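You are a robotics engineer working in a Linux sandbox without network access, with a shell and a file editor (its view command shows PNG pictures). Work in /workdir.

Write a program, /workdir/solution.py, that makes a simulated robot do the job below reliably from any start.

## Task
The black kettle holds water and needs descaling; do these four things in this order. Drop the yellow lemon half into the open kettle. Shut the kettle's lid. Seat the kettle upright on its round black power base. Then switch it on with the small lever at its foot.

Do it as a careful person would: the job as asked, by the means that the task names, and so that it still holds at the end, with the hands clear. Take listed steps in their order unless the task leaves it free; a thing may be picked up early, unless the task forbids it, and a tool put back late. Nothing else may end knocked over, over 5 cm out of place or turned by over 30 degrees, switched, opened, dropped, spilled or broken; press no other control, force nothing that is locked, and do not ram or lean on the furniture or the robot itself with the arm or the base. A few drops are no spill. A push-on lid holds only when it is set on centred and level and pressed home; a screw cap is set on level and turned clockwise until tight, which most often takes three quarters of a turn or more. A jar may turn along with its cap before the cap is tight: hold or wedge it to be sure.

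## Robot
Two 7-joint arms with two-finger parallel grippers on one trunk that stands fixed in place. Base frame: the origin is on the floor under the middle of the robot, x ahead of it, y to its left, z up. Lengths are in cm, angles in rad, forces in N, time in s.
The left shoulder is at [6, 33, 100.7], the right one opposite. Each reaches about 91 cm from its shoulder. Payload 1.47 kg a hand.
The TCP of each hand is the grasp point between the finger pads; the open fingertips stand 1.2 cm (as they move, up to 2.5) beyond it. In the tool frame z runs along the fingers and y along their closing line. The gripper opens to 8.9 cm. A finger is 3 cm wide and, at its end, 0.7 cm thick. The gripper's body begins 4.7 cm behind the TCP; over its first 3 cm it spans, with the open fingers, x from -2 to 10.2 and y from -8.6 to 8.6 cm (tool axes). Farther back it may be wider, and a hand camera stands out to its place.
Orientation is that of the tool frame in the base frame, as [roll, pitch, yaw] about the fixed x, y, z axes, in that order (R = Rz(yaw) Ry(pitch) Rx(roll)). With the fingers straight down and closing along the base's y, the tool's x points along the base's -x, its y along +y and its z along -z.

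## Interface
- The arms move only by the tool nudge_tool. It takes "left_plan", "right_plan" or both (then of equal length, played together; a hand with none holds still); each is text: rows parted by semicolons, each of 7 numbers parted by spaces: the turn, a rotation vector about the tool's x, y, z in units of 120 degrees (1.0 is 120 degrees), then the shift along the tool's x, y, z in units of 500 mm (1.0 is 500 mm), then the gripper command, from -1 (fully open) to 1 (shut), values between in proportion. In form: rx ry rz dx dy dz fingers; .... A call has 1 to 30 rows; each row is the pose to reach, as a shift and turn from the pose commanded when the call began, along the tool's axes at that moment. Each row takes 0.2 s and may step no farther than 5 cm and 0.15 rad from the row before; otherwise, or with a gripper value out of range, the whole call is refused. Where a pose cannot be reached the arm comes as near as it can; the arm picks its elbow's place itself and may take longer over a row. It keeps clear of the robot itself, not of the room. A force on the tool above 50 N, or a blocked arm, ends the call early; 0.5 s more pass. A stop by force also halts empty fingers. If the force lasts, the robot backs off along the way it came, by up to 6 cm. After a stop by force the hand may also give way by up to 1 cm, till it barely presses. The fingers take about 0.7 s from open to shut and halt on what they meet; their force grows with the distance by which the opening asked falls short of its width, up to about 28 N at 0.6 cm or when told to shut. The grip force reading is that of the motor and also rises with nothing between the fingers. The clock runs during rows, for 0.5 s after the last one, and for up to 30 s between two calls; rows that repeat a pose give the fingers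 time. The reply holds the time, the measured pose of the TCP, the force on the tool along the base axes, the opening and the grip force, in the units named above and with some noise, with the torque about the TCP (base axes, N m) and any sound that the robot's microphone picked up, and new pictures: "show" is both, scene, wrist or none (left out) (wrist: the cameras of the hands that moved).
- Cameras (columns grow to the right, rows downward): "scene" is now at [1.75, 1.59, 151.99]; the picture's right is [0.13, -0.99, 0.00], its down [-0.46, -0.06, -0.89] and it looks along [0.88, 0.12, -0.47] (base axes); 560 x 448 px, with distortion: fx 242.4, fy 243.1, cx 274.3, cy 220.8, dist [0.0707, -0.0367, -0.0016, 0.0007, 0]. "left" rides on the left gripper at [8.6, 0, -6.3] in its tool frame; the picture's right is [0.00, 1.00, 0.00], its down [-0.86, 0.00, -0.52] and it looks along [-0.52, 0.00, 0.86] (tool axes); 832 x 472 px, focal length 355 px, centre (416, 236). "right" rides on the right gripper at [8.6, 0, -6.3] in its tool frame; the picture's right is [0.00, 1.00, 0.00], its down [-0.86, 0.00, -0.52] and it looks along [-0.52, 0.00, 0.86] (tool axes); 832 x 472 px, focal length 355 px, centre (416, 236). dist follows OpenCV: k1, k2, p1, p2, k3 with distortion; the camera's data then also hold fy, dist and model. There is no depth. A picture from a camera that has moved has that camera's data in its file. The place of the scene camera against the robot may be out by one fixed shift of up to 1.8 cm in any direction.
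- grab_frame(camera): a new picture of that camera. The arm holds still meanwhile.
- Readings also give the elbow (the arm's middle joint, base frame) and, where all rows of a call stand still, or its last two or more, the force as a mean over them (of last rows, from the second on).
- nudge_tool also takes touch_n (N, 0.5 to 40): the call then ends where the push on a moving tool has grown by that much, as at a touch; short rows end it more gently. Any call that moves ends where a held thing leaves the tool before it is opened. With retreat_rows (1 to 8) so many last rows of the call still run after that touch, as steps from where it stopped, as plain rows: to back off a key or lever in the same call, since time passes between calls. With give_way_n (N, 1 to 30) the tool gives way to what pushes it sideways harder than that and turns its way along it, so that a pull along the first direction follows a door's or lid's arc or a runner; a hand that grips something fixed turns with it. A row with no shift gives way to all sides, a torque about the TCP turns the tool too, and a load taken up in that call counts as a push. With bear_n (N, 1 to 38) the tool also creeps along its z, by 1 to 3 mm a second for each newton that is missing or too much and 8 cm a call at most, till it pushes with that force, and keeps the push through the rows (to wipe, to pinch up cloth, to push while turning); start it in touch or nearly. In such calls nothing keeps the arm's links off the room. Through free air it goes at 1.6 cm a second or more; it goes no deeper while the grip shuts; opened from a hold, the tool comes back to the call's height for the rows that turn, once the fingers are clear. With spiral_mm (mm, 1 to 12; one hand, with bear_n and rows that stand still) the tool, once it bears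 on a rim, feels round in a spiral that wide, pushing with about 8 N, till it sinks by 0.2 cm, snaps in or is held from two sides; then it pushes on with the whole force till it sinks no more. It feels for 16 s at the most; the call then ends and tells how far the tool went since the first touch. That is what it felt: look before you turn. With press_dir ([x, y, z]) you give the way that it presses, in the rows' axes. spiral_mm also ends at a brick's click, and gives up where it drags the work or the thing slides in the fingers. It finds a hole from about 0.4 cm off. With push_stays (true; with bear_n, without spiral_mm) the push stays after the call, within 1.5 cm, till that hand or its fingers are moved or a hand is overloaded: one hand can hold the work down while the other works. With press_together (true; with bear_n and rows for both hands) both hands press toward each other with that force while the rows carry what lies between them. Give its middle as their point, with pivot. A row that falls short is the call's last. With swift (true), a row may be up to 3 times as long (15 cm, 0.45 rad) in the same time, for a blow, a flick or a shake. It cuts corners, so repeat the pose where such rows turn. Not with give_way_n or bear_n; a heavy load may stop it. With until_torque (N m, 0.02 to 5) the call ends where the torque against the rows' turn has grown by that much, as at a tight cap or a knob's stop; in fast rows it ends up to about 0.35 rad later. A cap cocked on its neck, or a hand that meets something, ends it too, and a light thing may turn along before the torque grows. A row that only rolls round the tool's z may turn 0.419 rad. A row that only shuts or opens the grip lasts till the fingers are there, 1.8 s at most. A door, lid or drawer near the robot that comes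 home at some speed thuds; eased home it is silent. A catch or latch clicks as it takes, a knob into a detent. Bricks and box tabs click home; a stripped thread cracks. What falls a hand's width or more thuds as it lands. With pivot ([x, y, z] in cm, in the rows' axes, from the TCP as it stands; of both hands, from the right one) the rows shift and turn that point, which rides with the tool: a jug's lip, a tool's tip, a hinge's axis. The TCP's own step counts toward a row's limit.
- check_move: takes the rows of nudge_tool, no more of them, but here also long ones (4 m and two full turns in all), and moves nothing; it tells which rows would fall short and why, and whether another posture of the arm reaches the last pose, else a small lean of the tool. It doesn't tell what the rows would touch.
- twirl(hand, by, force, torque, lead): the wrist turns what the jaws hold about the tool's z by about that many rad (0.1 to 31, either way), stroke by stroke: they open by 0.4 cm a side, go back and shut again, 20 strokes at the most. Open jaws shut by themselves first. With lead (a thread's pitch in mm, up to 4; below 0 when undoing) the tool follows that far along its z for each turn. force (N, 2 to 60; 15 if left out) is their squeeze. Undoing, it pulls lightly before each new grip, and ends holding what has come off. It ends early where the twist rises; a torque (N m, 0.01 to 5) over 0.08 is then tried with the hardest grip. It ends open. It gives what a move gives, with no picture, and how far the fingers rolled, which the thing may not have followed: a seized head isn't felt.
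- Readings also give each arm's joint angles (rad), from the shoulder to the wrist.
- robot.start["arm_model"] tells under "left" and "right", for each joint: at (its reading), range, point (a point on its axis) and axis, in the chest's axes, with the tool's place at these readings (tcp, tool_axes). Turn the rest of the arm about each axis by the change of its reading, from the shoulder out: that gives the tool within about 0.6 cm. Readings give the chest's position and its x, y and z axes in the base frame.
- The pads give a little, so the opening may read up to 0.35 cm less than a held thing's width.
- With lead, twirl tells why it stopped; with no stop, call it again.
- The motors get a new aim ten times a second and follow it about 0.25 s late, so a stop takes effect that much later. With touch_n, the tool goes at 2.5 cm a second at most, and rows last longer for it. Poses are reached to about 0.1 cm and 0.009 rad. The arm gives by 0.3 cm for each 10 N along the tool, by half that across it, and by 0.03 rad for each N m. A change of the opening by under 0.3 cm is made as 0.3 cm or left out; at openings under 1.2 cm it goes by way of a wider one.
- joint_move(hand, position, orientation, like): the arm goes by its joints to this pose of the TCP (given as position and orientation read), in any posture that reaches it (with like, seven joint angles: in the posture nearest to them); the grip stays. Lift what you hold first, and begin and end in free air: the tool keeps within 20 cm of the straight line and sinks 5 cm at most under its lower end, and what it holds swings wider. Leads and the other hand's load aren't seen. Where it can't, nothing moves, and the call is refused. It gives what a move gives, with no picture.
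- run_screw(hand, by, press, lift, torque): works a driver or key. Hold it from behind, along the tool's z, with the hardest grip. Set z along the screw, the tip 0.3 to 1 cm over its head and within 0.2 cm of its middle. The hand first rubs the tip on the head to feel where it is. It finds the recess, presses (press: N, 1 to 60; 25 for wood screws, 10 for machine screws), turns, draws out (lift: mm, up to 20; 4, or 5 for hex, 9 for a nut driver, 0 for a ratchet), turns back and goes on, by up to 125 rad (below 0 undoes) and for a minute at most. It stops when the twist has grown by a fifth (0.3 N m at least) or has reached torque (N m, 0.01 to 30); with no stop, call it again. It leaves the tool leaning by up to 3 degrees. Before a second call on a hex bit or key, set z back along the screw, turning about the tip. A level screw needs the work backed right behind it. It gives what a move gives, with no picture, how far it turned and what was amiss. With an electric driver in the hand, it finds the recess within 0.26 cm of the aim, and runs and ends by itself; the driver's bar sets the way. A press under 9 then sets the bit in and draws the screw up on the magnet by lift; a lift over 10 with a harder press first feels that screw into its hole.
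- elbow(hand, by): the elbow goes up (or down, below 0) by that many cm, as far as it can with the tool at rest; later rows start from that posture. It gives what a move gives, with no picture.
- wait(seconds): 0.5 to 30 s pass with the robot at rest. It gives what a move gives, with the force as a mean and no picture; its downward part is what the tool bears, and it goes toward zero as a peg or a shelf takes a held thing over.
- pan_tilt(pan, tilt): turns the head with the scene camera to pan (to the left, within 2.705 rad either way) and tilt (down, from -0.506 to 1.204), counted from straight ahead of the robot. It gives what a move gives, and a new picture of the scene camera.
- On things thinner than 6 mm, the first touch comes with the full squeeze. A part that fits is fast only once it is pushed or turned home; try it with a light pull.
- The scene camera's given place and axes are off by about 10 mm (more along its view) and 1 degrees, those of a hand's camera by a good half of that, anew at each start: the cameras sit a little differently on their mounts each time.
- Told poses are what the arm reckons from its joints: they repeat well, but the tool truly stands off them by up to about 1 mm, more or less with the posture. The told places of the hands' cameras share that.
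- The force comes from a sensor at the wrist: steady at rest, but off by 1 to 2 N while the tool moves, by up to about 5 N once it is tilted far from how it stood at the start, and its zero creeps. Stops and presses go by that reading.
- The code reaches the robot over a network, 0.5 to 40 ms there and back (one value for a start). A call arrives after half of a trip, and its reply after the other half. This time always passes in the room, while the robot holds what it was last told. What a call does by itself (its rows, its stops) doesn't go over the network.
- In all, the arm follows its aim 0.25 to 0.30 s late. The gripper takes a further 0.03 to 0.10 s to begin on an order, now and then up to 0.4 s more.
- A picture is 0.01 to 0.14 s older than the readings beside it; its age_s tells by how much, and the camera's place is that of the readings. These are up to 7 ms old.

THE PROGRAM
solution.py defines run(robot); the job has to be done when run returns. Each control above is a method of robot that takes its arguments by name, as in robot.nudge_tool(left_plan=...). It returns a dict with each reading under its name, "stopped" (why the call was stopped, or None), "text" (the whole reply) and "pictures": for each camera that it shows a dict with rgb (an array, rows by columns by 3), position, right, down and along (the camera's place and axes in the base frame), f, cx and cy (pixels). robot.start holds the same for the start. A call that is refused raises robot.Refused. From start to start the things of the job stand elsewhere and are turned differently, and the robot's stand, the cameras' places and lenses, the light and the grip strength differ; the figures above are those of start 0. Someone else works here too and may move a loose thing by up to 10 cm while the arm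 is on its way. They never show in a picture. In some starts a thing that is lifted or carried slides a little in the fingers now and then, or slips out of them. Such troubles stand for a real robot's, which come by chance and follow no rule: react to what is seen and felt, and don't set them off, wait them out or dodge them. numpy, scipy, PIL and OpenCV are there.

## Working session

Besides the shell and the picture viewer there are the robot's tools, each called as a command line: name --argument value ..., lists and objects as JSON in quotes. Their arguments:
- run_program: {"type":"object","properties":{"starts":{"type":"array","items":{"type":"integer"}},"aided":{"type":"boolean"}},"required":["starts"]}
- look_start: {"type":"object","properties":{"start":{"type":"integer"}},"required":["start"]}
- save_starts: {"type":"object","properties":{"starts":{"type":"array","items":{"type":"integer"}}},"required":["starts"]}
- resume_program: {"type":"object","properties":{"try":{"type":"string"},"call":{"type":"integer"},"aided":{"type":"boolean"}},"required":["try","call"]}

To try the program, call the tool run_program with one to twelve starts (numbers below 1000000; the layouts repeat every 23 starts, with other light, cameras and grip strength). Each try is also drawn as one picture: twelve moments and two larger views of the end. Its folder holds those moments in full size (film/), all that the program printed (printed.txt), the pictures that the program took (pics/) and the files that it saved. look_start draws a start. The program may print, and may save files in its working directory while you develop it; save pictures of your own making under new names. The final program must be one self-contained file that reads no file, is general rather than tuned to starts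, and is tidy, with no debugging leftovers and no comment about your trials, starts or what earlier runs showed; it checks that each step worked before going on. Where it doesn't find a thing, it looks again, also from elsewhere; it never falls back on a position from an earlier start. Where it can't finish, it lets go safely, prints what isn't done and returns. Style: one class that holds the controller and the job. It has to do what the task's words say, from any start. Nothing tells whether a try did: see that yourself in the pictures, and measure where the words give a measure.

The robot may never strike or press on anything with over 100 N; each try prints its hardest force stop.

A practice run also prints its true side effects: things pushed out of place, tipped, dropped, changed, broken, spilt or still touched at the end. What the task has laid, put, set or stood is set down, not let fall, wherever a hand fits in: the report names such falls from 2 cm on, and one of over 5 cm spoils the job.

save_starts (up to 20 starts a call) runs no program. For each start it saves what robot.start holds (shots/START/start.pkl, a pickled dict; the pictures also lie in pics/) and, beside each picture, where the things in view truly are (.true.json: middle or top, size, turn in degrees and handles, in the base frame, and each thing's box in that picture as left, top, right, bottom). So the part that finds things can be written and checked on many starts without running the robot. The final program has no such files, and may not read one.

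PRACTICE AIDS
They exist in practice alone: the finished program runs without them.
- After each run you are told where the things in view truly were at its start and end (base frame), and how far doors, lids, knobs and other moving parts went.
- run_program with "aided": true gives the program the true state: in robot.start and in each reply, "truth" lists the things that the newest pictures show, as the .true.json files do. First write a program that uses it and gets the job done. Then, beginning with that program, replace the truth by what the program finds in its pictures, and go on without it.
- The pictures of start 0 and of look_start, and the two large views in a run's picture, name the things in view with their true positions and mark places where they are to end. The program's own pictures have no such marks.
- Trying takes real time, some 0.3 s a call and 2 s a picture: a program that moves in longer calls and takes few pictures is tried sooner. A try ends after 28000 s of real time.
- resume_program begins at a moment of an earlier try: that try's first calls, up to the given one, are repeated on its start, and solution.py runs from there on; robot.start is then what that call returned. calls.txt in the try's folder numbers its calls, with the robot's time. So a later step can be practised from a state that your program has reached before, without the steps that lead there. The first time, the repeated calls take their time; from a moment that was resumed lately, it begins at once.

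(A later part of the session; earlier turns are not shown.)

```bash
cd /workdir; cat src/e0_job_core.py src/e_job_see.py
```

```text
class Setback(Exception):
    """A step did not go as meant; it is begun anew."""


class Descaler:
    """Sees the kitchen, plans the arms' routes and does the job."""

    def __init__(self, robot):
        self.robot = robot
        self.state = dict(robot.start)
        self.asked = {hand: OPEN for hand in HANDS}
        self.sounds = ""
        self.random = np.random.default_rng(0)
        self.mounts = np.zeros(6 * len(CAMERAS))
        self.mount_trust = MOUNT_TRUST
        self.sights = {}
        self.fingers_seen = {hand: 0.42 for hand in HANDS}
        self.views = []
        self.poses = {}
        self.lid = "open"
        self.hold = None
        self.unloaded = np.zeros(3)
        self.way_out = []
        self.lemon_way = None
        self.fell_over_mouth = False
        self.lemon_inside = False
        self.switched_on = False
        self.shifts = 0
        self.slants = cycle((0.0, 1.1, -1.1))

    # ---------------------------------------------------------------- moving

    def call(self, control, **arguments):
        try:
            reply = getattr(self.robot, control)(**arguments)
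        except self.robot.Refused as refusal:
            raise Setback(f"{control} was refused: {refusal}") from refusal
        self.state.update(reply)
        lines = reply["text"].splitlines()
        self.sounds += "".join(line for line in lines if line.startswith("heard"))
        return reply

    def tool(self, hand):
        return (np.array(self.state[hand + "_position"]),
                Rotation.from_euler("xyz", self.state[hand + "_orientation"]).as_matrix())

    def joints(self, hand):
        return np.array(self.state[hand + "_joint angles"])

    def gap(self, hand):
        return self.state[hand + "_finger_gap"]

    def force(self, hand):
        return np.array(self.state[hand + "_ft_force"])

    def lemon_hand(self):
        """The hand that holds the lemon, if one does."""
        for hand in HANDS:
            if self.asked[hand] == LEMON_GRIP and self.gap(hand) > LEMON_GRIP + 0.15:
                return hand
        return None

    def rows(self, hand, turns, shifts, **options):
        """Plays turns and shifts in the tool's axes; returns why the arm was stopped, if it was."""
        fingers = np.full(len(turns), 1 - 2 * self.asked[hand] / OPEN)
        table = np.c_[turns / (2 * np.pi / 3), shifts / 50, fingers]
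        text = "; ".join(" ".join(f"{value:.5f}" for value in row) for row in table)
        return self.call("nudge_tool", **{hand + "_plan": text}, **options)["stopped"]

    def grip(self, hand, gap):
        if gap != self.asked[hand] or abs(gap - self.gap(hand)) > 0.5:
            self.asked[hand] = gap
            self.rows(hand, np.zeros((3, 3)), np.zeros((3, 3)))

    def remaining(self, hand, point, axes):
        """The turn and the shift, in the tool's axes, that take it to a pose."""
        here, frame = self.tool(hand)
        return rotvec(frame.T @ axes), (point - here) @ frame

    def move(self, hand, point, axes, pace=3.0, **options):
        """Takes the tool through free air along a straight line, at about pace cm a row."""
        for attempt in range(8):
            turn, shift = self.remaining(hand, point, axes)
            miss = max(np.linalg.norm(shift), 30 * np.linalg.norm(turn))
            if miss < 0.25 + 0.15 * attempt:
                return
            part = min(1.0, 27 * pace / miss)
            count = math.ceil(part * miss / pace) + 1
            shares = part * (1 - np.cos(np.pi * np.r_[1:count + 1, count] / count))[:, None] / 2
            stopped = self.rows(hand, shares * turn, shares * shift, **options)
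            if stopped or np.linalg.norm(self.force(hand)) > 24:
                raise Setback(stopped or f"the {hand} hand presses on something")
        raise Setback(f"the {hand} arm falls short")

    def feel(self, hand, point, axes, force, pace=0.5):
        """Takes the tool slowly toward a pose; tells whether it met something on the way."""
        for _ in range(2):
            turn, shift = self.remaining(hand, point, axes)
            miss = max(np.linalg.norm(shift), 30 * np.linalg.norm(turn))
            if miss > 0.3:
                count = min(math.ceil(miss / pace), 29)
                shares = np.r_[1:count + 1, count][:, None] / count
                if self.rows(hand, shares * turn, shares * shift, touch_n=force):
                    return True
        return False

    def astray(self, hand, joints):
        """How far any part of an arm is from where a posture would put it."""
        there, here = (arm_balls(hand, each, OPEN) for each in (joints, self.joints(hand)))
        return np.linalg.norm(there - here, axis=1).max()

    def travel(self, hand, goal):
        """Takes an arm by its joints to a posture, round whatever is in the way."""
        for attempt in range(6):
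            if self.astray(hand, goal) < 4 + attempt:
                return
            for joints in self.legs(hand, goal):
                point, axes = (each[6] for each in chain(hand, joints))
                angles = Rotation.from_matrix(axes).as_euler("xyz")
                try:
                    reply = self.call("joint_move", hand=hand, position=point.tolist(),
                                      orientation=angles.tolist(), like=joints.tolist())
                except Setback:
                    break
                if reply["stopped"]:
                    raise Setback(reply["stopped"])
                if self.astray(hand, joints) > 6:
                    break
        if np.linalg.norm(self.tool(hand)[0] - chain(hand, goal)[0][6]) > 3:
            raise Setback(f"the {hand} arm finds no way")

    # ---------------------------------------------------------------- seeing

    def snap(self, camera):
        """A new picture, with a mask of where the robot itself is in it."""
        view = prepared(self.call("grab_frame", camera=camera)["pictures"][camera])
        view["mount"] = 6 * CAMERAS.index(camera) + np.arange(6)
        view["robot"] = np.zeros(view["black"].shape, np.float32)
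        circle = lathe([(1.0, 0.0)], count=12)[:, :2]
        for hand in HANDS:
            for *centre, radius in arm_balls(hand, self.joints(hand), self.gap(hand)):
                ray = np.array(centre) - view["position"]
                if ray @ view["axes"][:, 2] > radius + 1:
                    side = unit(np.cross(ray, view["axes"][:, 1]))
                    rim = centre + (1.1 * radius + 0.4) * circle @ [side, unit(np.cross(ray, side))]
                    paint(view["robot"], self.pixels(view, rim))
        return view

    def pixels(self, view, points):
        return project(view, self.mounts[view["mount"]], points)

    def parts(self, name):
        return KETTLE_PARTS[self.lid] if name == "kettle" else PARTS[name]

    def hidden(self, view, name):
        """Where the robot or another black thing hides a thing or blends with it."""
        mask = view["robot"].copy()
        for other in ("kettle", "base"):
            if other != name and other in self.poses and (other, name) != ("base", "lemon"):
                for part in self.parts(other):
                    paint(mask, self.pixels(view, placed(self.poses[other], part)))
        return mask

    def sweep(self, name, views):
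        """The places on the counter where a thing's bulk stands out most from what is round it."""
        foot, head, height = BULK[name]
        places = np.stack(np.meshgrid(np.arange(25, 130, 1.25), np.arange(-55, 75, 1.25),
                                      [COUNTER_TOP]), -1)
        near = np.linspace(-1.3, 1.3, 7)
        up = np.linspace(0.1, 0.9, 1 + int(height / 4))
        angles = np.r_[near, near + np.pi, 0 * up + np.pi / 2, 0 * up - np.pi / 2]
        shares = np.r_[0 * near, 0 * near + 1, up, up]
        score = 0
        for view in views:
            toward = view["position"] - places
            around = np.arctan2(toward[..., 1], toward[..., 0]) + angles
            outward = np.stack([np.cos(around), np.sin(around), 0 * around], -1)
            rim = (places + outward * (foot + (head - foot) * shares)[:, None]
                   + (height * shares)[:, None] * UP)
            inner, outer = (self.pixels(view, rim + outward * way) for way in (-1.3, 1.5))
            image, hidden = view[COLOUR[name]], self.hidden(view, name)
            clear = sample(hidden, inner, 1.0) + sample(hidden, outer, 1.0) == 0
            contrast = np.tanh((sample(image, inner) - sample(image, outer)) / 0.3)
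            score = score + (clear * contrast).sum(-1) / (clear.sum(-1) + 0.3 * len(angles))
        peaks = (score == ndimage.maximum_filter(score, 7)) & (score > 0.45)
        return [np.r_[place, 0, 0, 0] for place in places[peaks, 0][np.argsort(-score[peaks])[:3]]]

    def headings(self, pose, views):
        """The two turns of a kettle at this place that suit the pictures best."""
        poses = np.array([np.r_[pose[:3], yaw, pose[4:]] for yaw in YAWS])
        score = np.zeros(len(poses))
        for view in views:
            hidden = self.hidden(view, "kettle")
            for k, turned in enumerate(poses):
                points, normals = outline(view, self.mounts[view["mount"]], turned,
                                          self.parts("kettle"), hidden)
                if len(points) > 10:
                    reach = 2.2 * pixels_per_cm(view, pose[:3])
                    pixels = self.pixels(view, placed(turned, points))
                    score[k] += best_shift(view["black"], pixels, normals, reach)[1]
        score *= (score >= np.roll(score, 1)) & (score >= np.roll(score, -1))
        return poses[np.argsort(-score)[:2]]

    def fit(self, name, masks, pose, play):
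        """Draws a thing's outline onto the edges of all views, and the cameras' mounts with it."""
        parts, colour = self.parts(name), "pale yellow" if play is TUMBLED else COLOUR[name]
        start = np.r_[self.mounts, pose]
        guess = start.copy()
        prior = block_diag(self.mount_trust, np.linalg.inv(play @ play.T))
        for search, reach in ((3.0, 4), (1.2, 4), (0, 5), (0, 4), (0, 3), (0, 2)):
            trust, pull, votes = prior.copy(), prior @ (start - guess), []
            for view, hidden in zip(self.views, masks):
                own = np.r_[view["mount"], -6:0]
                points, normals = outline(view, guess[own[:6]], guess[-6:], parts, hidden)
                if len(points) < 8:
                    continue

                def shown(values):
                    return project(view, values[:6], placed(values[6:], points))

                image, pixels = view[colour], shown(guess[own])
                scale = min(pixels_per_cm(view, placed(guess[-6:], points.mean(0))), 10.0)
                shift = np.zeros(2)
                if search:
                    shift = best_shift(image, pixels, normals, search * scale)[0]
                offsets, sure = nearest_edges(image, pixels + shift, normals, reach)
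                noise = max(0.7, 0.1 * scale)
                sure = sure / (1 + (offsets / (2 * noise)) ** 4)
                votes.append(sure)
                weights = 0.2 * sure * sure.mean() ** 2 / noise ** 2
                slope = (slopes(shown, guess[own]) * normals[..., None]).sum(1)
                trust[np.ix_(own, own)] += slope.T @ (slope * weights[:, None])
                pull[own] += slope.T @ (weights * (offsets + normals @ shift))
            guess += np.linalg.solve(trust, pull)
        supports = sorted((sure.sum() / (len(sure) + 4) for sure in votes), reverse=True) + [0, 0]
        trust = np.linalg.inv(np.linalg.inv(trust)[:-6, :-6])
        return Fit(guess[-6:], 0.7 * supports[0] + 0.3 * supports[1], trust - self.mount_trust,
                   trust @ guess[:-6] - self.mount_trust @ self.mounts)

    def adopt(self, sight, trust, pull):
        """Keeps what a sight tells of the cameras' mounts, in place of an earlier one like it."""
        self.sights[sight] = trust, pull
        trusts, pulls = zip(*self.sights.values())
        self.mount_trust = MOUNT_TRUST + sum(trusts)
        self.mounts = np.linalg.solve(self.mount_trust, sum(pulls))

    def calibrate(self, hand, view):
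        """Places a hand's camera by the clearest sight of its own open fingertips."""
        point, axes = self.tool(hand)
        score, offset = camera_offset(view, point, axes)
        if score > self.fingers_seen[hand]:
            self.fingers_seen[hand] = score
            slope = np.zeros((3, len(self.mounts)))
            tip = (point - view["position"]) @ view["axes"]
            slope[:, view["mount"]] = np.c_[np.eye(3), np.cross(np.eye(3), tip).T]
            weighted = slope.T / (np.array([0.07, 0.07, 0.15]) * (1 if score > 0.53 else 3)) ** 2
            self.adopt(hand, weighted @ slope, weighted @ offset)

    def guesses(self, name):
        """Poses to begin a fit from, when a thing is not where it was last seen."""
        views = self.views
        if name == "counter":
            own = np.array([FITTINGS[mark][:2] + (0,) for mark in ("sponge", "bottle")])
            poses = []
            for sponge, bottle in product(self.sweep("sponge", views), self.sweep("bottle", views)):
                if abs(np.linalg.norm(bottle - sponge) - np.linalg.norm(own[1] - own[0])) < 5:
                    yaw = bearing(bottle - sponge) - bearing(own[1] - own[0])
                    corner = (sponge + bottle)[:3] / 2 - rot_z(yaw) @ own.mean(0)
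                    poses.append(np.r_[corner, yaw, 0, 0])
            return poses
        places = self.sweep(name, views)
        if name == "kettle":
            places, base = places[:2], self.poses.get("base")
            places += [propped(place, base) for place in places
                       if base is not None and np.linalg.norm(place[:2] - base[:2]) < ON_BASE + 2]
            return [pose for place in places for pose in self.headings(place, views)]
        if name == "lemon" and self.lemon_way:
            return places + [on_rind(place, yaw) for place in places[:2] for yaw in YAWS[::3]]
        return places

    def find(self, name):
        """Updates a thing's pose from the last pictures; tells whether they show it."""
        last, held, fits = self.poses.get(name), name == "kettle" and self.hold, []
        apart = self.apart("kettle", "base")
        # The kettle can hide much of the base, whose earlier place is then the better guess.
        screened = name == "base" and (self.hold or apart < ON_BASE)
        if screened and self.hold and apart < 14:
            return False
        fit = partial(self.fit, name, [self.hidden(view, name) for view in self.views])
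        if held:
            fits.append(fit(last, pinched(last[:3] - self.tool(self.hold.hand)[0])))
        elif name == "kettle" and apart < ON_BASE:
            fits.append(fit(last, ADRIFT))
        elif name == "lemon" and last is not None:
            fits.append(fit(last, leeway(last)))
        elif last is not None:
            fits.append(fit(last * [1, 1, 0, 1, 0, 0] + ON_COUNTER, STANDING))
        if not fits or fits[0].support < (SEEN[name] if held else PLAIN):
            fits += [fit(pose, leeway(pose)) for pose in self.guesses(name)]

        def merit(each):
            return each.support + 0.08 * (last is not None and not differ(name, each.pose, last))

        best = max(fits, key=merit, default=None)
        if not best or merit(best) < SEEN[name]:
            return False
        if screened and best.support < PLAIN and not differ(name, best.pose, last):
            return True
        self.poses[name] = best.pose
        vantage = np.round([view["position"] / 6 for view in self.views]).astype(int).tobytes()
        self.adopt((name, vantage), TELLING[name] * best.trust, TELLING[name] * best.pull)
        return True

    def apart(self, one, other):
        if one in self.poses and other in self.poses:
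            return np.linalg.norm(self.poses[one][:2] - self.poses[other][:2])
        return np.inf

    def lid_standing(self):
        """How well the last pictures show an open lid above the kettle, from 0 to 1."""
        pose, votes = self.poses["kettle"], [np.zeros(5)]
        for view in self.views:
            points, normals = outline(view, self.mounts[view["mount"]], pose, KETTLE_PARTS["open"],
                                      view["robot"])
            high = points[:, 2] > 23.5
            pixels = self.pixels(view, placed(pose, points[high]))
            votes.append(nearest_edges(view["black"], pixels, normals[high], 2)[1])
        return np.concatenate(votes).mean()

    def look(self, *names):
        """Takes a picture with each camera and places the things anew; returns those not seen."""
        self.views = [self.snap(camera) for camera in CAMERAS]
        for hand, view in zip(HANDS, self.views[1:]):
            if self.gap(hand) > OPEN - 0.15 and self.fingers_seen[hand] < 0.62:
                self.calibrate(hand, view)
        if self.hold:
            self.follow_hand()
        known = set(self.poses)
        wanted = [name for name in SEEN if name in names or name in known - {"counter"}]
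        # A thing seen for the first time corrects the cameras' mounts, so all are fitted again.
        for _ in range(2):
            missing = [name for name in wanted if not self.find(name) and name in names]
            if set(self.poses) == known:
                break
        if self.hold:
            self.note_hold(self.hold.hand)
        return missing

    def note_hold(self, hand):
        """Notes how the kettle sits in a hand."""
        (point, axes), kettle = self.tool(hand), self.poses["kettle"]
        self.hold = Hold(hand, (kettle[:3] - point) @ axes, axes.T @ axes_of(kettle))

    def follow_hand(self):
        point, axes = self.tool(self.hold.hand)
        self.poses["kettle"] = pose_of(point + axes @ self.hold.offset, axes @ self.hold.axes)

    def survey(self, *names):
        """Looks with the arms out of the way, from several places if need be; tells what lacks."""
        for posture, pan in VANTAGES:
            for hand in HANDS:
                self.travel(hand, posture)
                if hand != self.lemon_hand():
                    self.grip(hand, OPEN)
            self.call("pan_tilt", pan=pan, tilt=0.65)
            missing = self.look(*names)
            if "kettle" in names and "kettle" not in missing:
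                self.lid = "open" if self.lid_standing() > 0.35 else "shut"
            names = missing
            if not names:
                break
        return names

    def lemon_shows_inside(self):
        """Whether the last pictures show a yellow spot through the kettle's mouth."""
        mouth = placed(self.poses["kettle"], lathe([(5.0, 19.3)]))
        for view in self.views:
            mask = np.zeros_like(view["robot"])
            paint(mask, self.pixels(view, mouth))
            blur = 0.4 * pixels_per_cm(view, self.poses["kettle"][:3])
            red, green, blue = cv2.GaussianBlur(np.float32(view["rgb"]), (0, 0), blur)[mask > 0].T
            yellow = (np.minimum(red, green) - blue) / (red + green + blue + 8)
            if len(yellow) > 50 and yellow.max() - np.median(yellow) > 0.12:
                return True
        return False

    def lamp_glow(self):
        """By how much the lever's brightest spot outshines a ring round it in the last pictures."""
        steps = np.linspace(-0.9, 0.9, 13)
        spots = placed(self.poses["kettle"], box(steps, steps, [-0.4, -0.9]) + LEVER)
        rings = spots[:, None] + lathe([(0.95, 0)], count=10)
        glow = 0.0
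        for view in self.views:
            blue = cv2.GaussianBlur(view["rgb"][..., 2].astype(np.float32), (0, 0), 0.7)
            around = np.sort(sample(blue, self.pixels(view, rings), 255.0))[:, -3]
            glow = max(glow, (sample(blue, self.pixels(view, spots)) - around).max())
        return glow
```

```bash
cd /workdir; cat src/f_job_plan.py src/g_job_steps.py
```

```text
    # ---------------------------------------------------------------- planning

    def rooms(self, hand, balls, frames, other_joints=REST):
        """Each ball's distance to each thing, to the counter top and to the rest of the robot."""
        other = arm_balls(OTHER[hand], other_joints, OPEN)[1::2]
        robot = TRUNK + [(x, y, r + 2, z - r - 2, z + r + 2) for x, y, z, r in other]
        rooms = {"robot": clear_of(balls, robot),
                 "top": balls[..., 2] - balls[..., 3] - COUNTER_TOP}
        if not {"kettle", "counter"} <= set(self.poses):
            rooms["unseen"] = clear_of(balls, [UNSEEN])
        for name, (origin, axes) in frames.items():
            own = sized((balls[..., :3] - origin[..., None, :]) @ axes, balls[..., 3:])
            rooms[name] = clear_of(own, POSTS.get(name) or KETTLE_POSTS + LID_POSTS[self.lid])
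        return rooms

    def hand_cost(self, hand, route, scene):
        """Rates the variants of a route by what the hand and its load meet on the way."""
        points, axes, gaps, touch, marks = steps_of(route.stops)
        frames = frames_of(scene)
        cost = route.cost + 2 * shortfall(-stretch(hand, points, axes).max(1), -64.3, -52)
        if route.path:
            held = np.clip(np.arange(len(gaps)), marks[2], marks[-3])
            turn = axes[:, held] @ np.swapaxes(axes[:, marks[2], None], 2, 3)
            offset = frames["kettle"][0] - points[:, marks[2], None]
            origin = points[:, held] + (turn @ offset[..., None])[..., 0]
            frames["kettle"] = origin, turn @ frames["kettle"][1]
            lifted = (each[:, marks[3]:marks[-4] + 1] for each in frames["kettle"])
            cost = cost + self.load_cost(hand, scene, *lifted)
        for name, room in self.rooms(hand, hand_balls(points, axes, gaps), frames).items():
            if name in ("top", route.thing):
                room[:, touch, :10] = 99
            cost = cost + 2 * shortfall(room.min((1, 2)), 0.2, 2.5)
        return cost, points, axes, frames

    def load_cost(self, hand, scene, origins, axes):
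        """Rates the way of a carried kettle; it may stay as close to things as it begins."""
        centres = origins[..., None, :] + KETTLE_BALLS[:, :3] @ np.swapaxes(axes, -1, -2)
        others = frames_of({name: pose for name, pose in scene.items() if name != "kettle"})
        rooms = self.rooms(hand, sized(centres, KETTLE_BALLS[:, 3:]), others)
        cost = 0.3 * np.maximum(6 - inside_counter(scene, origins).min(1), 0)
        for name in set(rooms) - {"top"}:
            room = rooms[name].min(2)
            cost = cost + 2 * shortfall(room.min(1) + np.maximum(0.8 - room[:, 0], 0), 0.2, 1.4)
        return cost

    def arm_cost(self, hand, joints, points, axes, frames):
        """Rates postures to begin routes from by how the arm fares along them."""
        path, miss = [joints], 0
        for k in range(1, points.shape[1]):
            joints, off = track(hand, joints, points[:, k], axes[:, k])
            path.append(joints)
            miss = np.maximum(miss, off)
        path = np.stack(path, 1)
        cost = (shortfall(np.minimum(path - LOWEST, HIGHEST - path).min((1, 2)), 0.12, 0.5)
                + shortfall(path[..., 3].min(1), 0.6, 1.3)
                + shortfall(path[..., 1].min(1), -0.95, -0.6)
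                + shortfall(-np.abs(np.diff(path, axis=1)).max((1, 2)), -0.55, -0.2)
                + shortfall(-miss, -0.2, -0.1) + 0.12 * np.linalg.norm(path[:, 0] - REST, axis=1))
        balls = arm_balls(hand, path, OPEN)[..., :len(ARM_BALLS), :]
        for room in self.rooms(hand, balls, frames).values():
            cost = cost + 2 * shortfall(room.min((1, 2)), 1.0, 5.0)
        return cost

    def plan(self, builder, hand):
        """The best variant of a route for a hand; it cannot be done if its cost is FORBIDDEN."""
        best = Plan(np.inf, hand, builder, None, None)
        draws = self.random.random((500, CHOICES))
        for scatter in (0.15, 0.08, 0.04, 0.02, 0.0):
            route = builder(self.poses, hand, draws)
            cost, points, axes, frames = self.hand_cost(hand, route, self.poses)
            order = np.argsort(cost + 8 * scatter * self.random.random(len(cost)))[:20]
            starts = [(k, joints) for k in order if cost[k] < FORBIDDEN
                      for joints in self.openings(hand, points[k, 0], axes[k, 0])]
            if starts:
                own, joints = map(np.array, zip(*starts))
                if route.path:
                    frames["kettle"] = [each[own] for each in frames["kettle"]]
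                total = cost[own] + self.arm_cost(hand, joints, points[own], axes[own], frames)
                first = total.argmin()
                if total[first] < best.cost:
                    best = Plan(total[first], hand, builder, draws[own[first], None], joints[first])
                order = list(dict.fromkeys(own[np.argsort(total)]))
            parents = draws[self.random.choice(order[:6], 160)]
            draws = np.clip(parents + self.random.normal(0, scatter, parents.shape), 0, 1)
            if best.cost >= FORBIDDEN:
                draws = np.vstack([draws, self.random.random((300, CHOICES))])
        return best

    def openings(self, hand, point, axes):
        """A few postures that reach a gate with the elbow up and not leaning far back."""
        found = postures(hand, point, axes)
        found = found[(found[:, 1] > -0.8) & (found[:, 1] < 1.75) & (np.abs(found[:, 0]) < 2.2)]
        return self.random.permutation(found)[:16]

    def best_plan(self, *builders):
        return min((self.plan(builder, hand) for builder in builders for hand in HANDS),
                   key=lambda plan: plan.cost)

    def seating_plan(self, heading=None):
        """The best way to seat the kettle, with regard to the press on its lever that follows."""
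        costs, draws = [], self.random.random((80, CHOICES))
        seat = self.poses["base"][:3] + SEAT_HEIGHT * UP
        for yaw in YAWS:
            scene = dict(self.poses, kettle=np.r_[seat, yaw, 0, 0])
            costs.append(min(self.hand_cost(hand, lever_route(scene, hand, draws), scene)[0].min()
                             for hand in HANDS))
        costs = np.where(np.array(costs) < FORBIDDEN, costs, 10 * FORBIDDEN)
        return self.best_plan(partial(seat_route, costs, heading))

    def legs(self, hand, goal):
        """Postures a short leg apart on the clearest of many ways to a goal, each by one corner."""
        start, other = self.joints(hand), self.joints(OTHER[hand])
        middle = (start + goal) / 2
        reach, rise = self.random.random((2, 200, 1))
        detours = rise * (RAISED - middle) + self.random.normal(0, 0.4, (200, 7))
        corners = np.clip(middle + reach ** 2 * detours, LOWEST + 0.2, HIGHEST - 0.2)
        corners[:, [1, 3]] = np.maximum(corners[:, [1, 3]], [-0.7, 0.7])
        shares = np.linspace(0, 1, 13)[:, None]
        ways = np.concatenate([start + shares * (corners[:, None] - start),
                               corners[:, None] + shares[1:] * (goal - corners[:, None])], 1)
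        balls = arm_balls(hand, ways, self.gap(hand))
        rooms = self.rooms(hand, balls, frames_of(self.poses), other)
        room = np.min([each.min(2) for each in rooms.values()], 0)
        cost = (np.linalg.norm(np.diff(ways, axis=1), axis=2).sum(1)
                + 8 * (np.maximum(1 - room / 7, 0) ** 2).mean(1)
                + 20 * np.maximum(2 - room.min(1), 0))
        if hand == self.lemon_hand():
            inside = inside_counter(self.poses, balls[..., len(ARM_BALLS), :3])
            cost += 0.2 * np.maximum(3 - inside, 0).mean(1)
        best = cost.argmin()
        if room[best].min() < min(room[best, 0], 1.0) - 0.5:
            return []
        legs = []
        for a, b in ((start, corners[best]), (corners[best], goal)):
            count = math.ceil(np.abs(b - a).max() / 0.65 + 1e-6)
            legs += [a + (b - a) * k / count for k in range(1, count + 1)]
        return legs

    # ---------------------------------------------------------------- the job

    def route(self, plan):
        """A plan's route, for the things as they were last seen."""
        return plan.builder(self.poses, plan.hand, plan.draw)

    def stops(self, plan):
        return [(plan.hand, stop.point[0], stop.axes[0]) for stop in self.route(plan).stops]

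    def approach(self, plan):
        """Brings the hand to a route's entry, watching the things; returns the route's stops."""
        if plan.cost >= FORBIDDEN:
            raise Setback("no hand finds a route")
        hand, route, before = plan.hand, self.route(plan), dict(self.poses)
        self.travel(OTHER[hand], REST)
        self.travel(hand, plan.joints)
        if hand != self.lemon_hand():
            self.grip(hand, route.stops[1].gap)
        for k in (0, 1):
            self.way_out = self.stops(plan)[:k]
            self.move(*self.stops(plan)[k])
            if self.look(route.thing):
                raise Setback(f"the {route.thing} is lost from sight")
            for name, pose in before.items():
                if differ(name, self.poses[name], pose):
                    raise Setback(f"the {name} has been moved")
        stops = self.stops(plan)
        self.move(*stops[1])
        self.way_out = [stops[1], stops[0]]
        return stops

    def back_out(self):
        while self.way_out:
            self.move(*self.way_out.pop(0))

    def short_of(self, hand, point, axes):
        return np.linalg.norm(self.remaining(hand, point, axes)[1])

    def take_lemon(self):
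        plans = [(self.plan(take_route, hand), self.plan(drop_route, hand)) for hand in HANDS]
        take, drop = min(plans, key=lambda pair: pair[0].cost + pair[1].cost)
        if max(take.cost, drop.cost) >= FORBIDDEN:
            self.rearrange()
            return
        stops = self.approach(take)
        self.feel(*stops[2], force=6)
        self.grip(take.hand, LEMON_GRIP)
        self.lemon_way = take.joints, stops
        if not self.lemon_hand():
            self.grip(take.hand, OPEN)
            raise Setback("the fingers missed the lemon")
        del self.poses["lemon"]
        self.fell_over_mouth = False
        self.way_out = stops[3:]
        self.back_out()

    def put_back_lemon(self):
        joints, stops = self.lemon_way
        self.travel(self.lemon_hand(), joints)
        self.way_out = [stops[1], stops[0]]
        self.move(*stops[1])
        self.feel(*stops[2], force=4)
        self.grip(stops[2][0], OPEN)

    def release_lemon(self, hand):
        plan = self.plan(drop_route, hand)
        if plan.cost >= FORBIDDEN:
            self.put_back_lemon()
            raise Setback(f"the {hand} hand does not reach the kettle's mouth")
        try:
            self.feel(*self.approach(plan)[2], force=5)
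            if self.look("kettle") or self.short_of(*self.stops(plan)[2]) > 1.2:
                raise Setback("the lemon is not over the kettle's mouth")
            self.grip(hand, LEMON_FREE)
        finally:
            off_middle = np.linalg.norm(self.tool(hand)[0][:2] - self.poses["kettle"][:2])
            self.fell_over_mouth = not self.lemon_hand() and off_middle < 8
        self.call("wait", seconds=1.0)
        self.look()
        self.lemon_inside = self.lemon_shows_inside()

    def drop_lemon(self):
        if self.lid != "open":
            raise Setback("the lid is not open")
        if not self.lemon_hand():
            if self.find("lemon") or not self.survey("lemon"):
                self.take_lemon()
            elif self.fell_over_mouth:
                self.lemon_inside = True
            else:
                raise Setback("the lemon is not to be seen")
        if self.lemon_hand():
            self.release_lemon(self.lemon_hand())

    def push(self, hand):
        """The force on the hand that is at the kettle, less what it read while it was free."""
        return self.force(hand) - self.tool(hand)[1] @ self.unloaded

    def borne(self):
        """How much of the held kettle's weight the hand bears."""
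        return -self.push(self.hold.hand)[2]

    def give_way(self, hand):
        """Follows the push on a hand in small steps until little of it is left."""
        for _ in range(8):
            push = self.push(hand) @ self.tool(hand)[1]
            if np.linalg.norm(push) > 2.8:
                self.rows(hand, np.zeros((2, 3)), np.tile(0.2 * unit(push), (2, 1)))

    def bring(self, origin, yaw, pace):
        """Moves the held kettle to a place, upright; stops if it meets something or slips."""
        axes = rot_z(yaw) @ self.hold.axes.T
        force = 7.5 + np.clip(KETTLE_WEIGHT - self.borne(), 0, KETTLE_WEIGHT)
        self.move(self.hold.hand, origin - axes @ self.hold.offset, axes, pace, touch_n=force)
        self.follow_hand()

    def hover(self, origin, yaw, pace):
        """Brings the held kettle to a place; what it sags or slides is made up for first."""
        for attempt in range(6):
            kettle = self.poses["kettle"]
            try:
                self.bring(np.r_[kettle[:2], origin[2]], kettle[3], pace=0.8)
                self.bring(origin, yaw, pace)
            except Setback:
                self.look()
                if attempt > 3 or self.borne() < KETTLE_WEIGHT / 2:
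                    raise
                continue
            self.look()
            kettle = self.poses["kettle"]
            if abs(kettle[2] - origin[2]) + 8 * np.hypot(*kettle[4:]) < 0.7 or attempt > 1:
                break
        if origin[2] > COUNTER_TOP + 3 and self.borne() < KETTLE_WEIGHT - 3:
            raise Setback("the kettle has slipped in the fingers")

    def take_kettle(self, plan):
        hand, grasp = plan.hand, self.approach(plan)[2]
        opening = self.asked[hand]
        self.unloaded = self.force(hand) @ self.tool(hand)[1]
        self.feel(*grasp, force=6)
        if self.short_of(*grasp) > 0.8:
            raise Setback("the fingers ran into the kettle")
        self.grip(hand, 0.0)
        if not max(opening - 3.6, 0.2) < self.gap(hand) < opening - 1.5:
            self.let_go(plan)
            raise Setback("the fingers missed their hold on the kettle")
        self.note_hold(hand)

    def carry(self, plan):
        """Takes the kettle along a planned route and lets go of it at the end."""
        self.take_kettle(plan)
        first, before = self.hold, dict(self.poses)
        path = [(origin[0], yaw[0]) for origin, yaw in self.route(plan).path]
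        lifted = path[0]
        try:
            for k in range(len(path) - 1):
                self.hover(*path[k], pace=1.5)
                if np.linalg.norm(self.hold.offset - first.offset) > 4:
                    raise Setback("the kettle hangs askew in the fingers")
                scene = dict(self.poses, kettle=before["kettle"])
                route = plan.builder(scene, plan.hand, plan.draw)
                path = [(origin[0], yaw[0]) for origin, yaw in route.path]
                if (differ("base", scene["base"], before["base"])
                        and self.hand_cost(plan.hand, route, scene)[0] >= FORBIDDEN):
                    raise Setback("the base has been moved")
            (above, _), (goal, yaw) = path[-2:]
            self.bring(goal + min(above[2] - goal[2], 1.3) * UP, yaw, pace=0.8)
        except Setback:
            self.take_back(*lifted, goal=path[-1][0])
            raise
        finally:
            self.set_down(plan.hand)
            self.let_go(plan)

    def take_back(self, origin, yaw, goal):
        """Returns a kettle whose way was cut short, so that it is not left on the base's edge."""
        self.look()
        for _ in range(3):
            kettle = self.poses["kettle"]
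            at_an_end = min(np.linalg.norm(kettle[:2] - end[:2]) for end in (origin, goal)) < 1.2
            if at_an_end or self.gap(self.hold.hand) < 0.2:
                return
            with suppress(Setback):
                self.hover(np.r_[kettle[:2], origin[2]], kettle[3], pace=0.8)
                self.hover(origin, yaw, pace=1.5)

    def set_down(self, hand):
        """Lowers the held kettle until the hand no longer bears it."""
        point, axes = self.tool(hand)
        if self.borne() > 6:
            self.feel(hand, point - 5 * UP, axes, force=self.borne() - 4, pace=0.15)
        self.give_way(hand)
        self.follow_hand()
        self.hold = None

    def let_go(self, plan):
        """Opens the fingers and draws them off the kettle without taking it along."""
        hand, gap = plan.hand, self.route(plan).stops[2].gap
        for opening in (gap, gap, OPEN, OPEN):
            self.grip(hand, opening)
            self.look()
            gate, entry, grasp = self.stops(plan)[:3]
            self.way_out = [entry, gate]
            self.feel(*grasp, force=4)
            self.give_way(hand)
            if not self.feel(*entry, force=4) and np.linalg.norm(self.push(hand)) < 3.5:
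                return

    def rearrange(self):
        """Moves the kettle on the counter so that the hands get at it better."""
        self.shifts += 1
        if self.shifts > 7:
            raise Setback("no place for the kettle helps the hands")
        holds = (handle_hold, rim_hold) if self.lid == "open" else (handle_hold,)
        self.carry(self.best_plan(*(partial(shift_route, hold) for hold in holds)))

    def shut_lid(self):
        # Only an open kettle can be taken by its rim, so it is put to rights first.
        plan = self.best_plan(lid_route)
        if max(plan.cost, self.seating_plan().cost) >= (7 if self.shifts < 3 else FORBIDDEN):
            self.rearrange()
            return
        stops = self.approach(plan)
        self.feel(*stops[2], force=8)
        self.way_out, self.lid = stops[3:], "shut"
        self.back_out()

    def seated(self):
        return self.apart("kettle", "base") < 1.1 and np.hypot(*self.poses["kettle"][4:]) < 0.04

    def seat_kettle(self):
        self.switched_on, heading = False, None
        if self.apart("kettle", "base") < ON_BASE:
            plug = placed(self.poses["counter"], FITTINGS["plug"][:2] + (0,))
            heading = bearing(plug - self.poses["base"][:3]) + next(self.slants)
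        plan = self.seating_plan(heading)
        if plan.cost < FORBIDDEN:
            self.carry(plan)
        else:
            self.rearrange()

    def switch_on(self):
        plan = self.best_plan(lever_route)
        if plan.cost >= FORBIDDEN:
            self.seat_kettle()
            return
        hand, point, axes = self.approach(plan)[2]
        self.sounds = ""
        self.feel(hand, point - 0.8 * UP, axes, force=5, pace=0.2)
        self.back_out()
        self.look()
        self.switched_on = self.lamp_glow() > 90 or "click" in self.sounds

    def undone(self):
        """The steps that are still to do, in their order, by what was last seen and heard."""
        steps = [("drop the lemon into the kettle", self.drop_lemon, self.lemon_inside),
                 ("shut the lid", self.shut_lid, self.lid == "shut"),
                 ("seat the kettle on its base", self.seat_kettle, self.seated()),
                 ("switch the kettle on", self.switch_on, self.switched_on)]
        return [(words, step) for words, step, done in steps if not done]

    def retire(self):
        """Lets go of what is still held and takes the arms away."""
        try:
            self.back_out()
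            if self.lemon_hand():
                self.put_back_lemon()
                self.back_out()
            for hand in HANDS:
                self.travel(hand, REST)
        except Setback as setback:
            print(f"Setback: {setback}.")

    def run(self):
        """Takes stock and does the first step that is not done, until none is left."""
        for _ in range(20):
            try:
                self.back_out()
                missing = self.survey("kettle", "base", *{"counter"} - set(self.poses))
                if missing:
                    raise Setback(f"the {missing[0]} is not to be seen")
                if not self.undone():
                    print("Done.")
                    return
                words, step = self.undone()[0]
                print(f"Next: {words}.")
                step()
            except (Setback, ValueError) as setback:
                print(f"Setback: {setback}.")
        self.retire()
        print("Not done:", "; ".join(words for words, _ in self.undone()))


def run(robot):
    Descaler(robot).run()
```

```bash
cd /workdir; cat dev/q22.py; cat dev/debug.py; cat dev/faults.py; ls runs | tail -30; cat dev/ed.py
```

```text
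# every release of the kettle: forces before/after opening, height, outcome
import pickle,glob,numpy as np,sys,re,math
np.set_printoptions(precision=1, suppress=True, linewidth=220)
pats=sys.argv[1:] or ['015','019','02[026]','03[1-9]']
for d in sorted(sum((glob.glob('runs/'+p+'_*') for p in pats),[])):
    try: calls=pickle.load(open(d+'/calls.pkl','rb')); log=pickle.load(open(d+'/log.pkl','rb'))
    except Exception: continue
    tr=open(d+'/trace.txt').read().splitlines()
    ap=[(int(l.split()[0]),l) for l in tr if '== approach' in l]
    C={c[0]:c for c in calls}
    def K(n,name):
        for m in range(n,0,-1):
            if m in C:
                for t in C[m][3].get('truth') or []:
                    if t['name']==name: return t
    for i,(n,l) in enumerate(ap):
        if 'seat_route' not in l: continue
        end=ap[i+1][0] if i+1<len(ap) else calls[-1][0]
        h=l.split()[5]; seg=[c for c in calls if n<c[0]<=end]
        rel=[k for k in range(1,len(seg)) if seg[k][3][h+'_finger_gap']>seg[k-1][3][h+'_finger_gap']+1.2 and 7<seg[k][3][h+'_finger_gap']<7.8 and seg[k-1][3][h+'_finger_gap']>2]
        if not rel: continue
        k=rel[-1]; m=seg[k][0]
        nxt=[e for e in log if e['n']>m]
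        bz=nxt[0]['before']['poses']['kettle'] if nxt else None
        kk=K(end,'kettle'); b0=K(n,'kettle base'); b1=K(end,'kettle base')
        if not b0: continue
        bp=lambda b:np.array((b.get('top') or b['centre'])[:2])
        y=math.radians(kk['yaw']); foot=np.array(kk['centre'][:2])-3.17*np.array([math.cos(y),math.sin(y)])
        F=[np.array(seg[j][3][h+'_ft_force']) for j in range(k-1,min(k+4,len(seg)))]
        f0=F[-1] if len(F) else 0
        hd=re.search(r'float64\((-?[\d.]{4})',l)
        print(d[5:].replace('_start','/'),'L%d'%(int(d.split('start')[1])%23),n,'plough '+hd.group(1) if hd else 'direct','zb %.2f'%(bz[2]-92.65) if bz is not None else '','-> z %.1f t%d off %.1f basemoved %.1f'%(kk['centre'][2]-102.4,kk['tilt'],np.linalg.norm(foot-bp(b1)),np.linalg.norm(bp(b1)-bp(b0))),'F',' '.join('%.1f'%np.linalg.norm(f-f0) for f in F[:-1]))


import pickle, time
np.set_printoptions(precision=2, suppress=True, linewidth=170)
import sys, builtins
OUT = sys.stdout
def print(*a, **k):
    if not str(a[0]).startswith('Next'): builtins.print(*a, **k)
    if 'file' not in k and OUT is not sys.stdout: builtins.print('>>>>>>>>>', *a, file=OUT, flush=True)
class Debug(Descaler):
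    truth = None
    def __init__(s, robot):
        super().__init__(robot); s.truth = {}; s.log = []; s.calls = []; s.n = 0; s.t0=time.process_time()
    def say(s, *a): print('%3d %5.0f' % (s.n, s.state['clock']), *a, file=OUT, flush=True)
    def call(s, control, **k):
        s.n += 1
        try: r = super().call(control, **k)
        except Setback as e: s.say('REFUSED', str(e)[:150]); raise
        for t in r.get('truth') or []: s.truth.setdefault(t['name'], {}).update(t)
        for l in r['text'].splitlines():
            if l.startswith('heard'): s.say(l)
        s.calls.append((s.n, control, {a: b for a, b in k.items() if 'plan' not in a}, {a: b for a, b in s.state.items() if a not in ('pictures', 'arm_model')}))
        if r['stopped']: s.say('STOP', r['stopped'][:90], s.state['left_ft_force'], s.state['right_ft_force'])
        return r
    def true(s, n):
        T = s.truth
        if n == 'kettle' and n in T:
            k = T[n]; y = math.radians(k['yaw']); return np.array([k['centre'][0]-3.17*math.cos(y), k['centre'][1]-3.17*math.sin(y), k['centre'][2]-9.8, y, 0, 0])
        if n == 'base' and 'kettle base' in T: b = T['kettle base']; return np.array([*(b.get('top') or b['centre'])[:2], 91, 0, 0, 0])
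        if n == 'lemon' and 'lemon half' in T: b = T['lemon half']; return np.array([*b['centre'][:2], b['foot_top_z'][0], 0, 0, 0])
    def fit(s, *a):
        f = super().fit(*a); s.sup.append(round(float(f.support), 2)); return f
    sup = []
    def look(s, *names):
        before = dict(poses={k: v.copy() for k, v in s.poses.items()}, mounts=s.mounts.copy(), mount_trust=s.mount_trust.copy(), lid=s.lid, hold=s.hold and tuple(s.hold))
        s.line = ''; r = super().look(*names); s.say('look', s.line)
        s.log.append(dict(n=s.n, names=names, before=before, truth=pickle.loads(pickle.dumps(s.truth)), state={k: v for k, v in s.state.items() if k not in ('pictures', 'text', 'arm_model')},
                          pics=[{k: v for k, v in w.items() if k not in ('black', 'yellow', 'green', 'red', 'robot')} for w in s.views]))
        return r
    line = ''
    def find(s, n):
        s.sup = []; ok = super().find(n); s.line += f' {n[0].upper()}' + '/'.join('%d' % (100*v) for v in s.sup[:1] + sorted(s.sup[1:])[-1:])
        if not ok: s.line += 'MISS'
        elif s.true(n) is not None:
            d = s.poses[n] - s.true(n)
            if n == 'lemon': d[:3] = placed(s.poses[n], 2.05 * UP) - s.true(n)[:3]; s.line += 'T%d/%d' % (np.degrees(np.hypot(*s.poses[n][4:])), s.truth['lemon half'].get('tilt', -1))
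            s.line += '(%.1f %.1f' % (d[0], d[1])
            if n == 'kettle': s.line += ' z%.1f y%.0f t%.1f/%d' % (d[2], np.degrees(wrap(d[3])), np.degrees(np.hypot(*s.poses[n][4:])), s.truth[n]['tilt'])
            s.line += ')'
        else: s.line += str(s.poses[n][:4])
        return ok
    def approach(s, plan):
        b = plan.builder; name = b.__name__ if hasattr(b, '__name__') else b.func.__name__ + getattr(b.args[0], '__name__', '') + str(b.args[1:])
        s.say('== approach', name, plan.hand, '%.1f' % plan.cost, plan.draw[0, :6] if plan.draw is not None else '')
        return super().approach(plan)
    def grip(s, hand, gap):
        a = s.asked[hand]; super().grip(hand, gap)
        if gap < a and s.gap(hand) > gap + .1: s.say('grip', gap, s.gap(hand), s.state[hand + '_ft_force'], s.state[hand + '_moment'])
    def lid_standing(s):
        v = super().lid_standing(); s.say('lid %.2f' % v); return v
    def lemon_shows_inside(s):
        v = super().lemon_shows_inside(); s.say('inside', v); return v
    def lamp_glow(s):
        v = super().lamp_glow(); s.say('lamp %.0f' % v); return v
    def run(s):
        try: super().run()
        finally:
            s.say('end cpu %.0f' % (time.process_time()-s.t0)); pickle.dump(s.log, open('log.pkl', 'wb')); pickle.dump(s.calls, open('calls.pkl', 'wb'))
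def run(robot):
    global OUT; OUT = open('trace.txt', 'w')
    Debug(robot).run()


# development only: provoke the recovery paths by letting the kettle slide in mid move
class Faulty(Debug):
    count = 0
    def rows(s, hand, turns, shifts, **options):
        if s.hold and s.lid == 'shut' and len(turns) > 5 and np.linalg.norm(shifts[-1]) > 6 and np.linalg.norm((s.poses['kettle'][:3] + s.tool(hand)[1] @ shifts[-1] - s.poses['base'][:3])[:2]) < 11:
            s.count += 1
            if s.count == 1:
                fingers = np.ones(len(turns)); k = s.luck.integers(2, max(3, len(turns) * 2 // 3)); n = s.luck.integers(3, 6)
                fingers[k:min(k + n, len(turns) - 1)] = 1 - 2 * s.luck.uniform(5.5, 6.8) / OPEN
                s.say('#### fault', fingers)
                table = np.c_[turns / (2 * np.pi / 3), shifts / 50, fingers]
                text = "; ".join(" ".join(f"{value:.5f}" for value in row) for row in table)
                return s.call("nudge_tool", **{hand + "_plan": text}, **options)["stopped"]
        return super().rows(hand, turns, shifts, **options)
    def retire(s): raise SystemExit
    def survey(s, *names):
        missing = super().survey(*names)
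        if 'kettle' in missing: raise SystemExit
        return missing
def run(robot):
    global OUT; OUT = open('trace.txt', 'w')
    job = Faulty(robot); job.luck = np.random.default_rng(int(1000 * abs(robot.start['left_position'][2])))
    try: job.run()
    except SystemExit: pass
032_start100
032_start92
032_start94
032_start95
032_start96
032_start97
032_start98
032_start99
033_start101
033_start102
033_start103
033_start115
033_start117
033_start119
033_start120
033_start47
034_start102
034_start118
034_start122
034_start125
034_start148
034_start171
034_start194
034_start55
035_start102
035_start118
035_start122
035_start47
035_start50
035_start75
def sub(f,a,b):
    f='/workdir/'+f; s=open(f).read(); assert s.count(a)==1,(f,a,s.count(a)); open(f,'w').write(s.replace(a,b))
def cut(f,a,b,new):
    f='/workdir/'+f; s=open(f).read(); i=s.index(a); j=s.index(b,i) if b else len(s); open(f,'w').write(s[:i]+new+s[j:])
A,B,C,D,R,K,S,P,G=('src/'+f+'.py' for f in 'a_head b_arm c_things d_see dd_routes e0_job_core e_job_see f_job_plan g_job_steps'.split())
```

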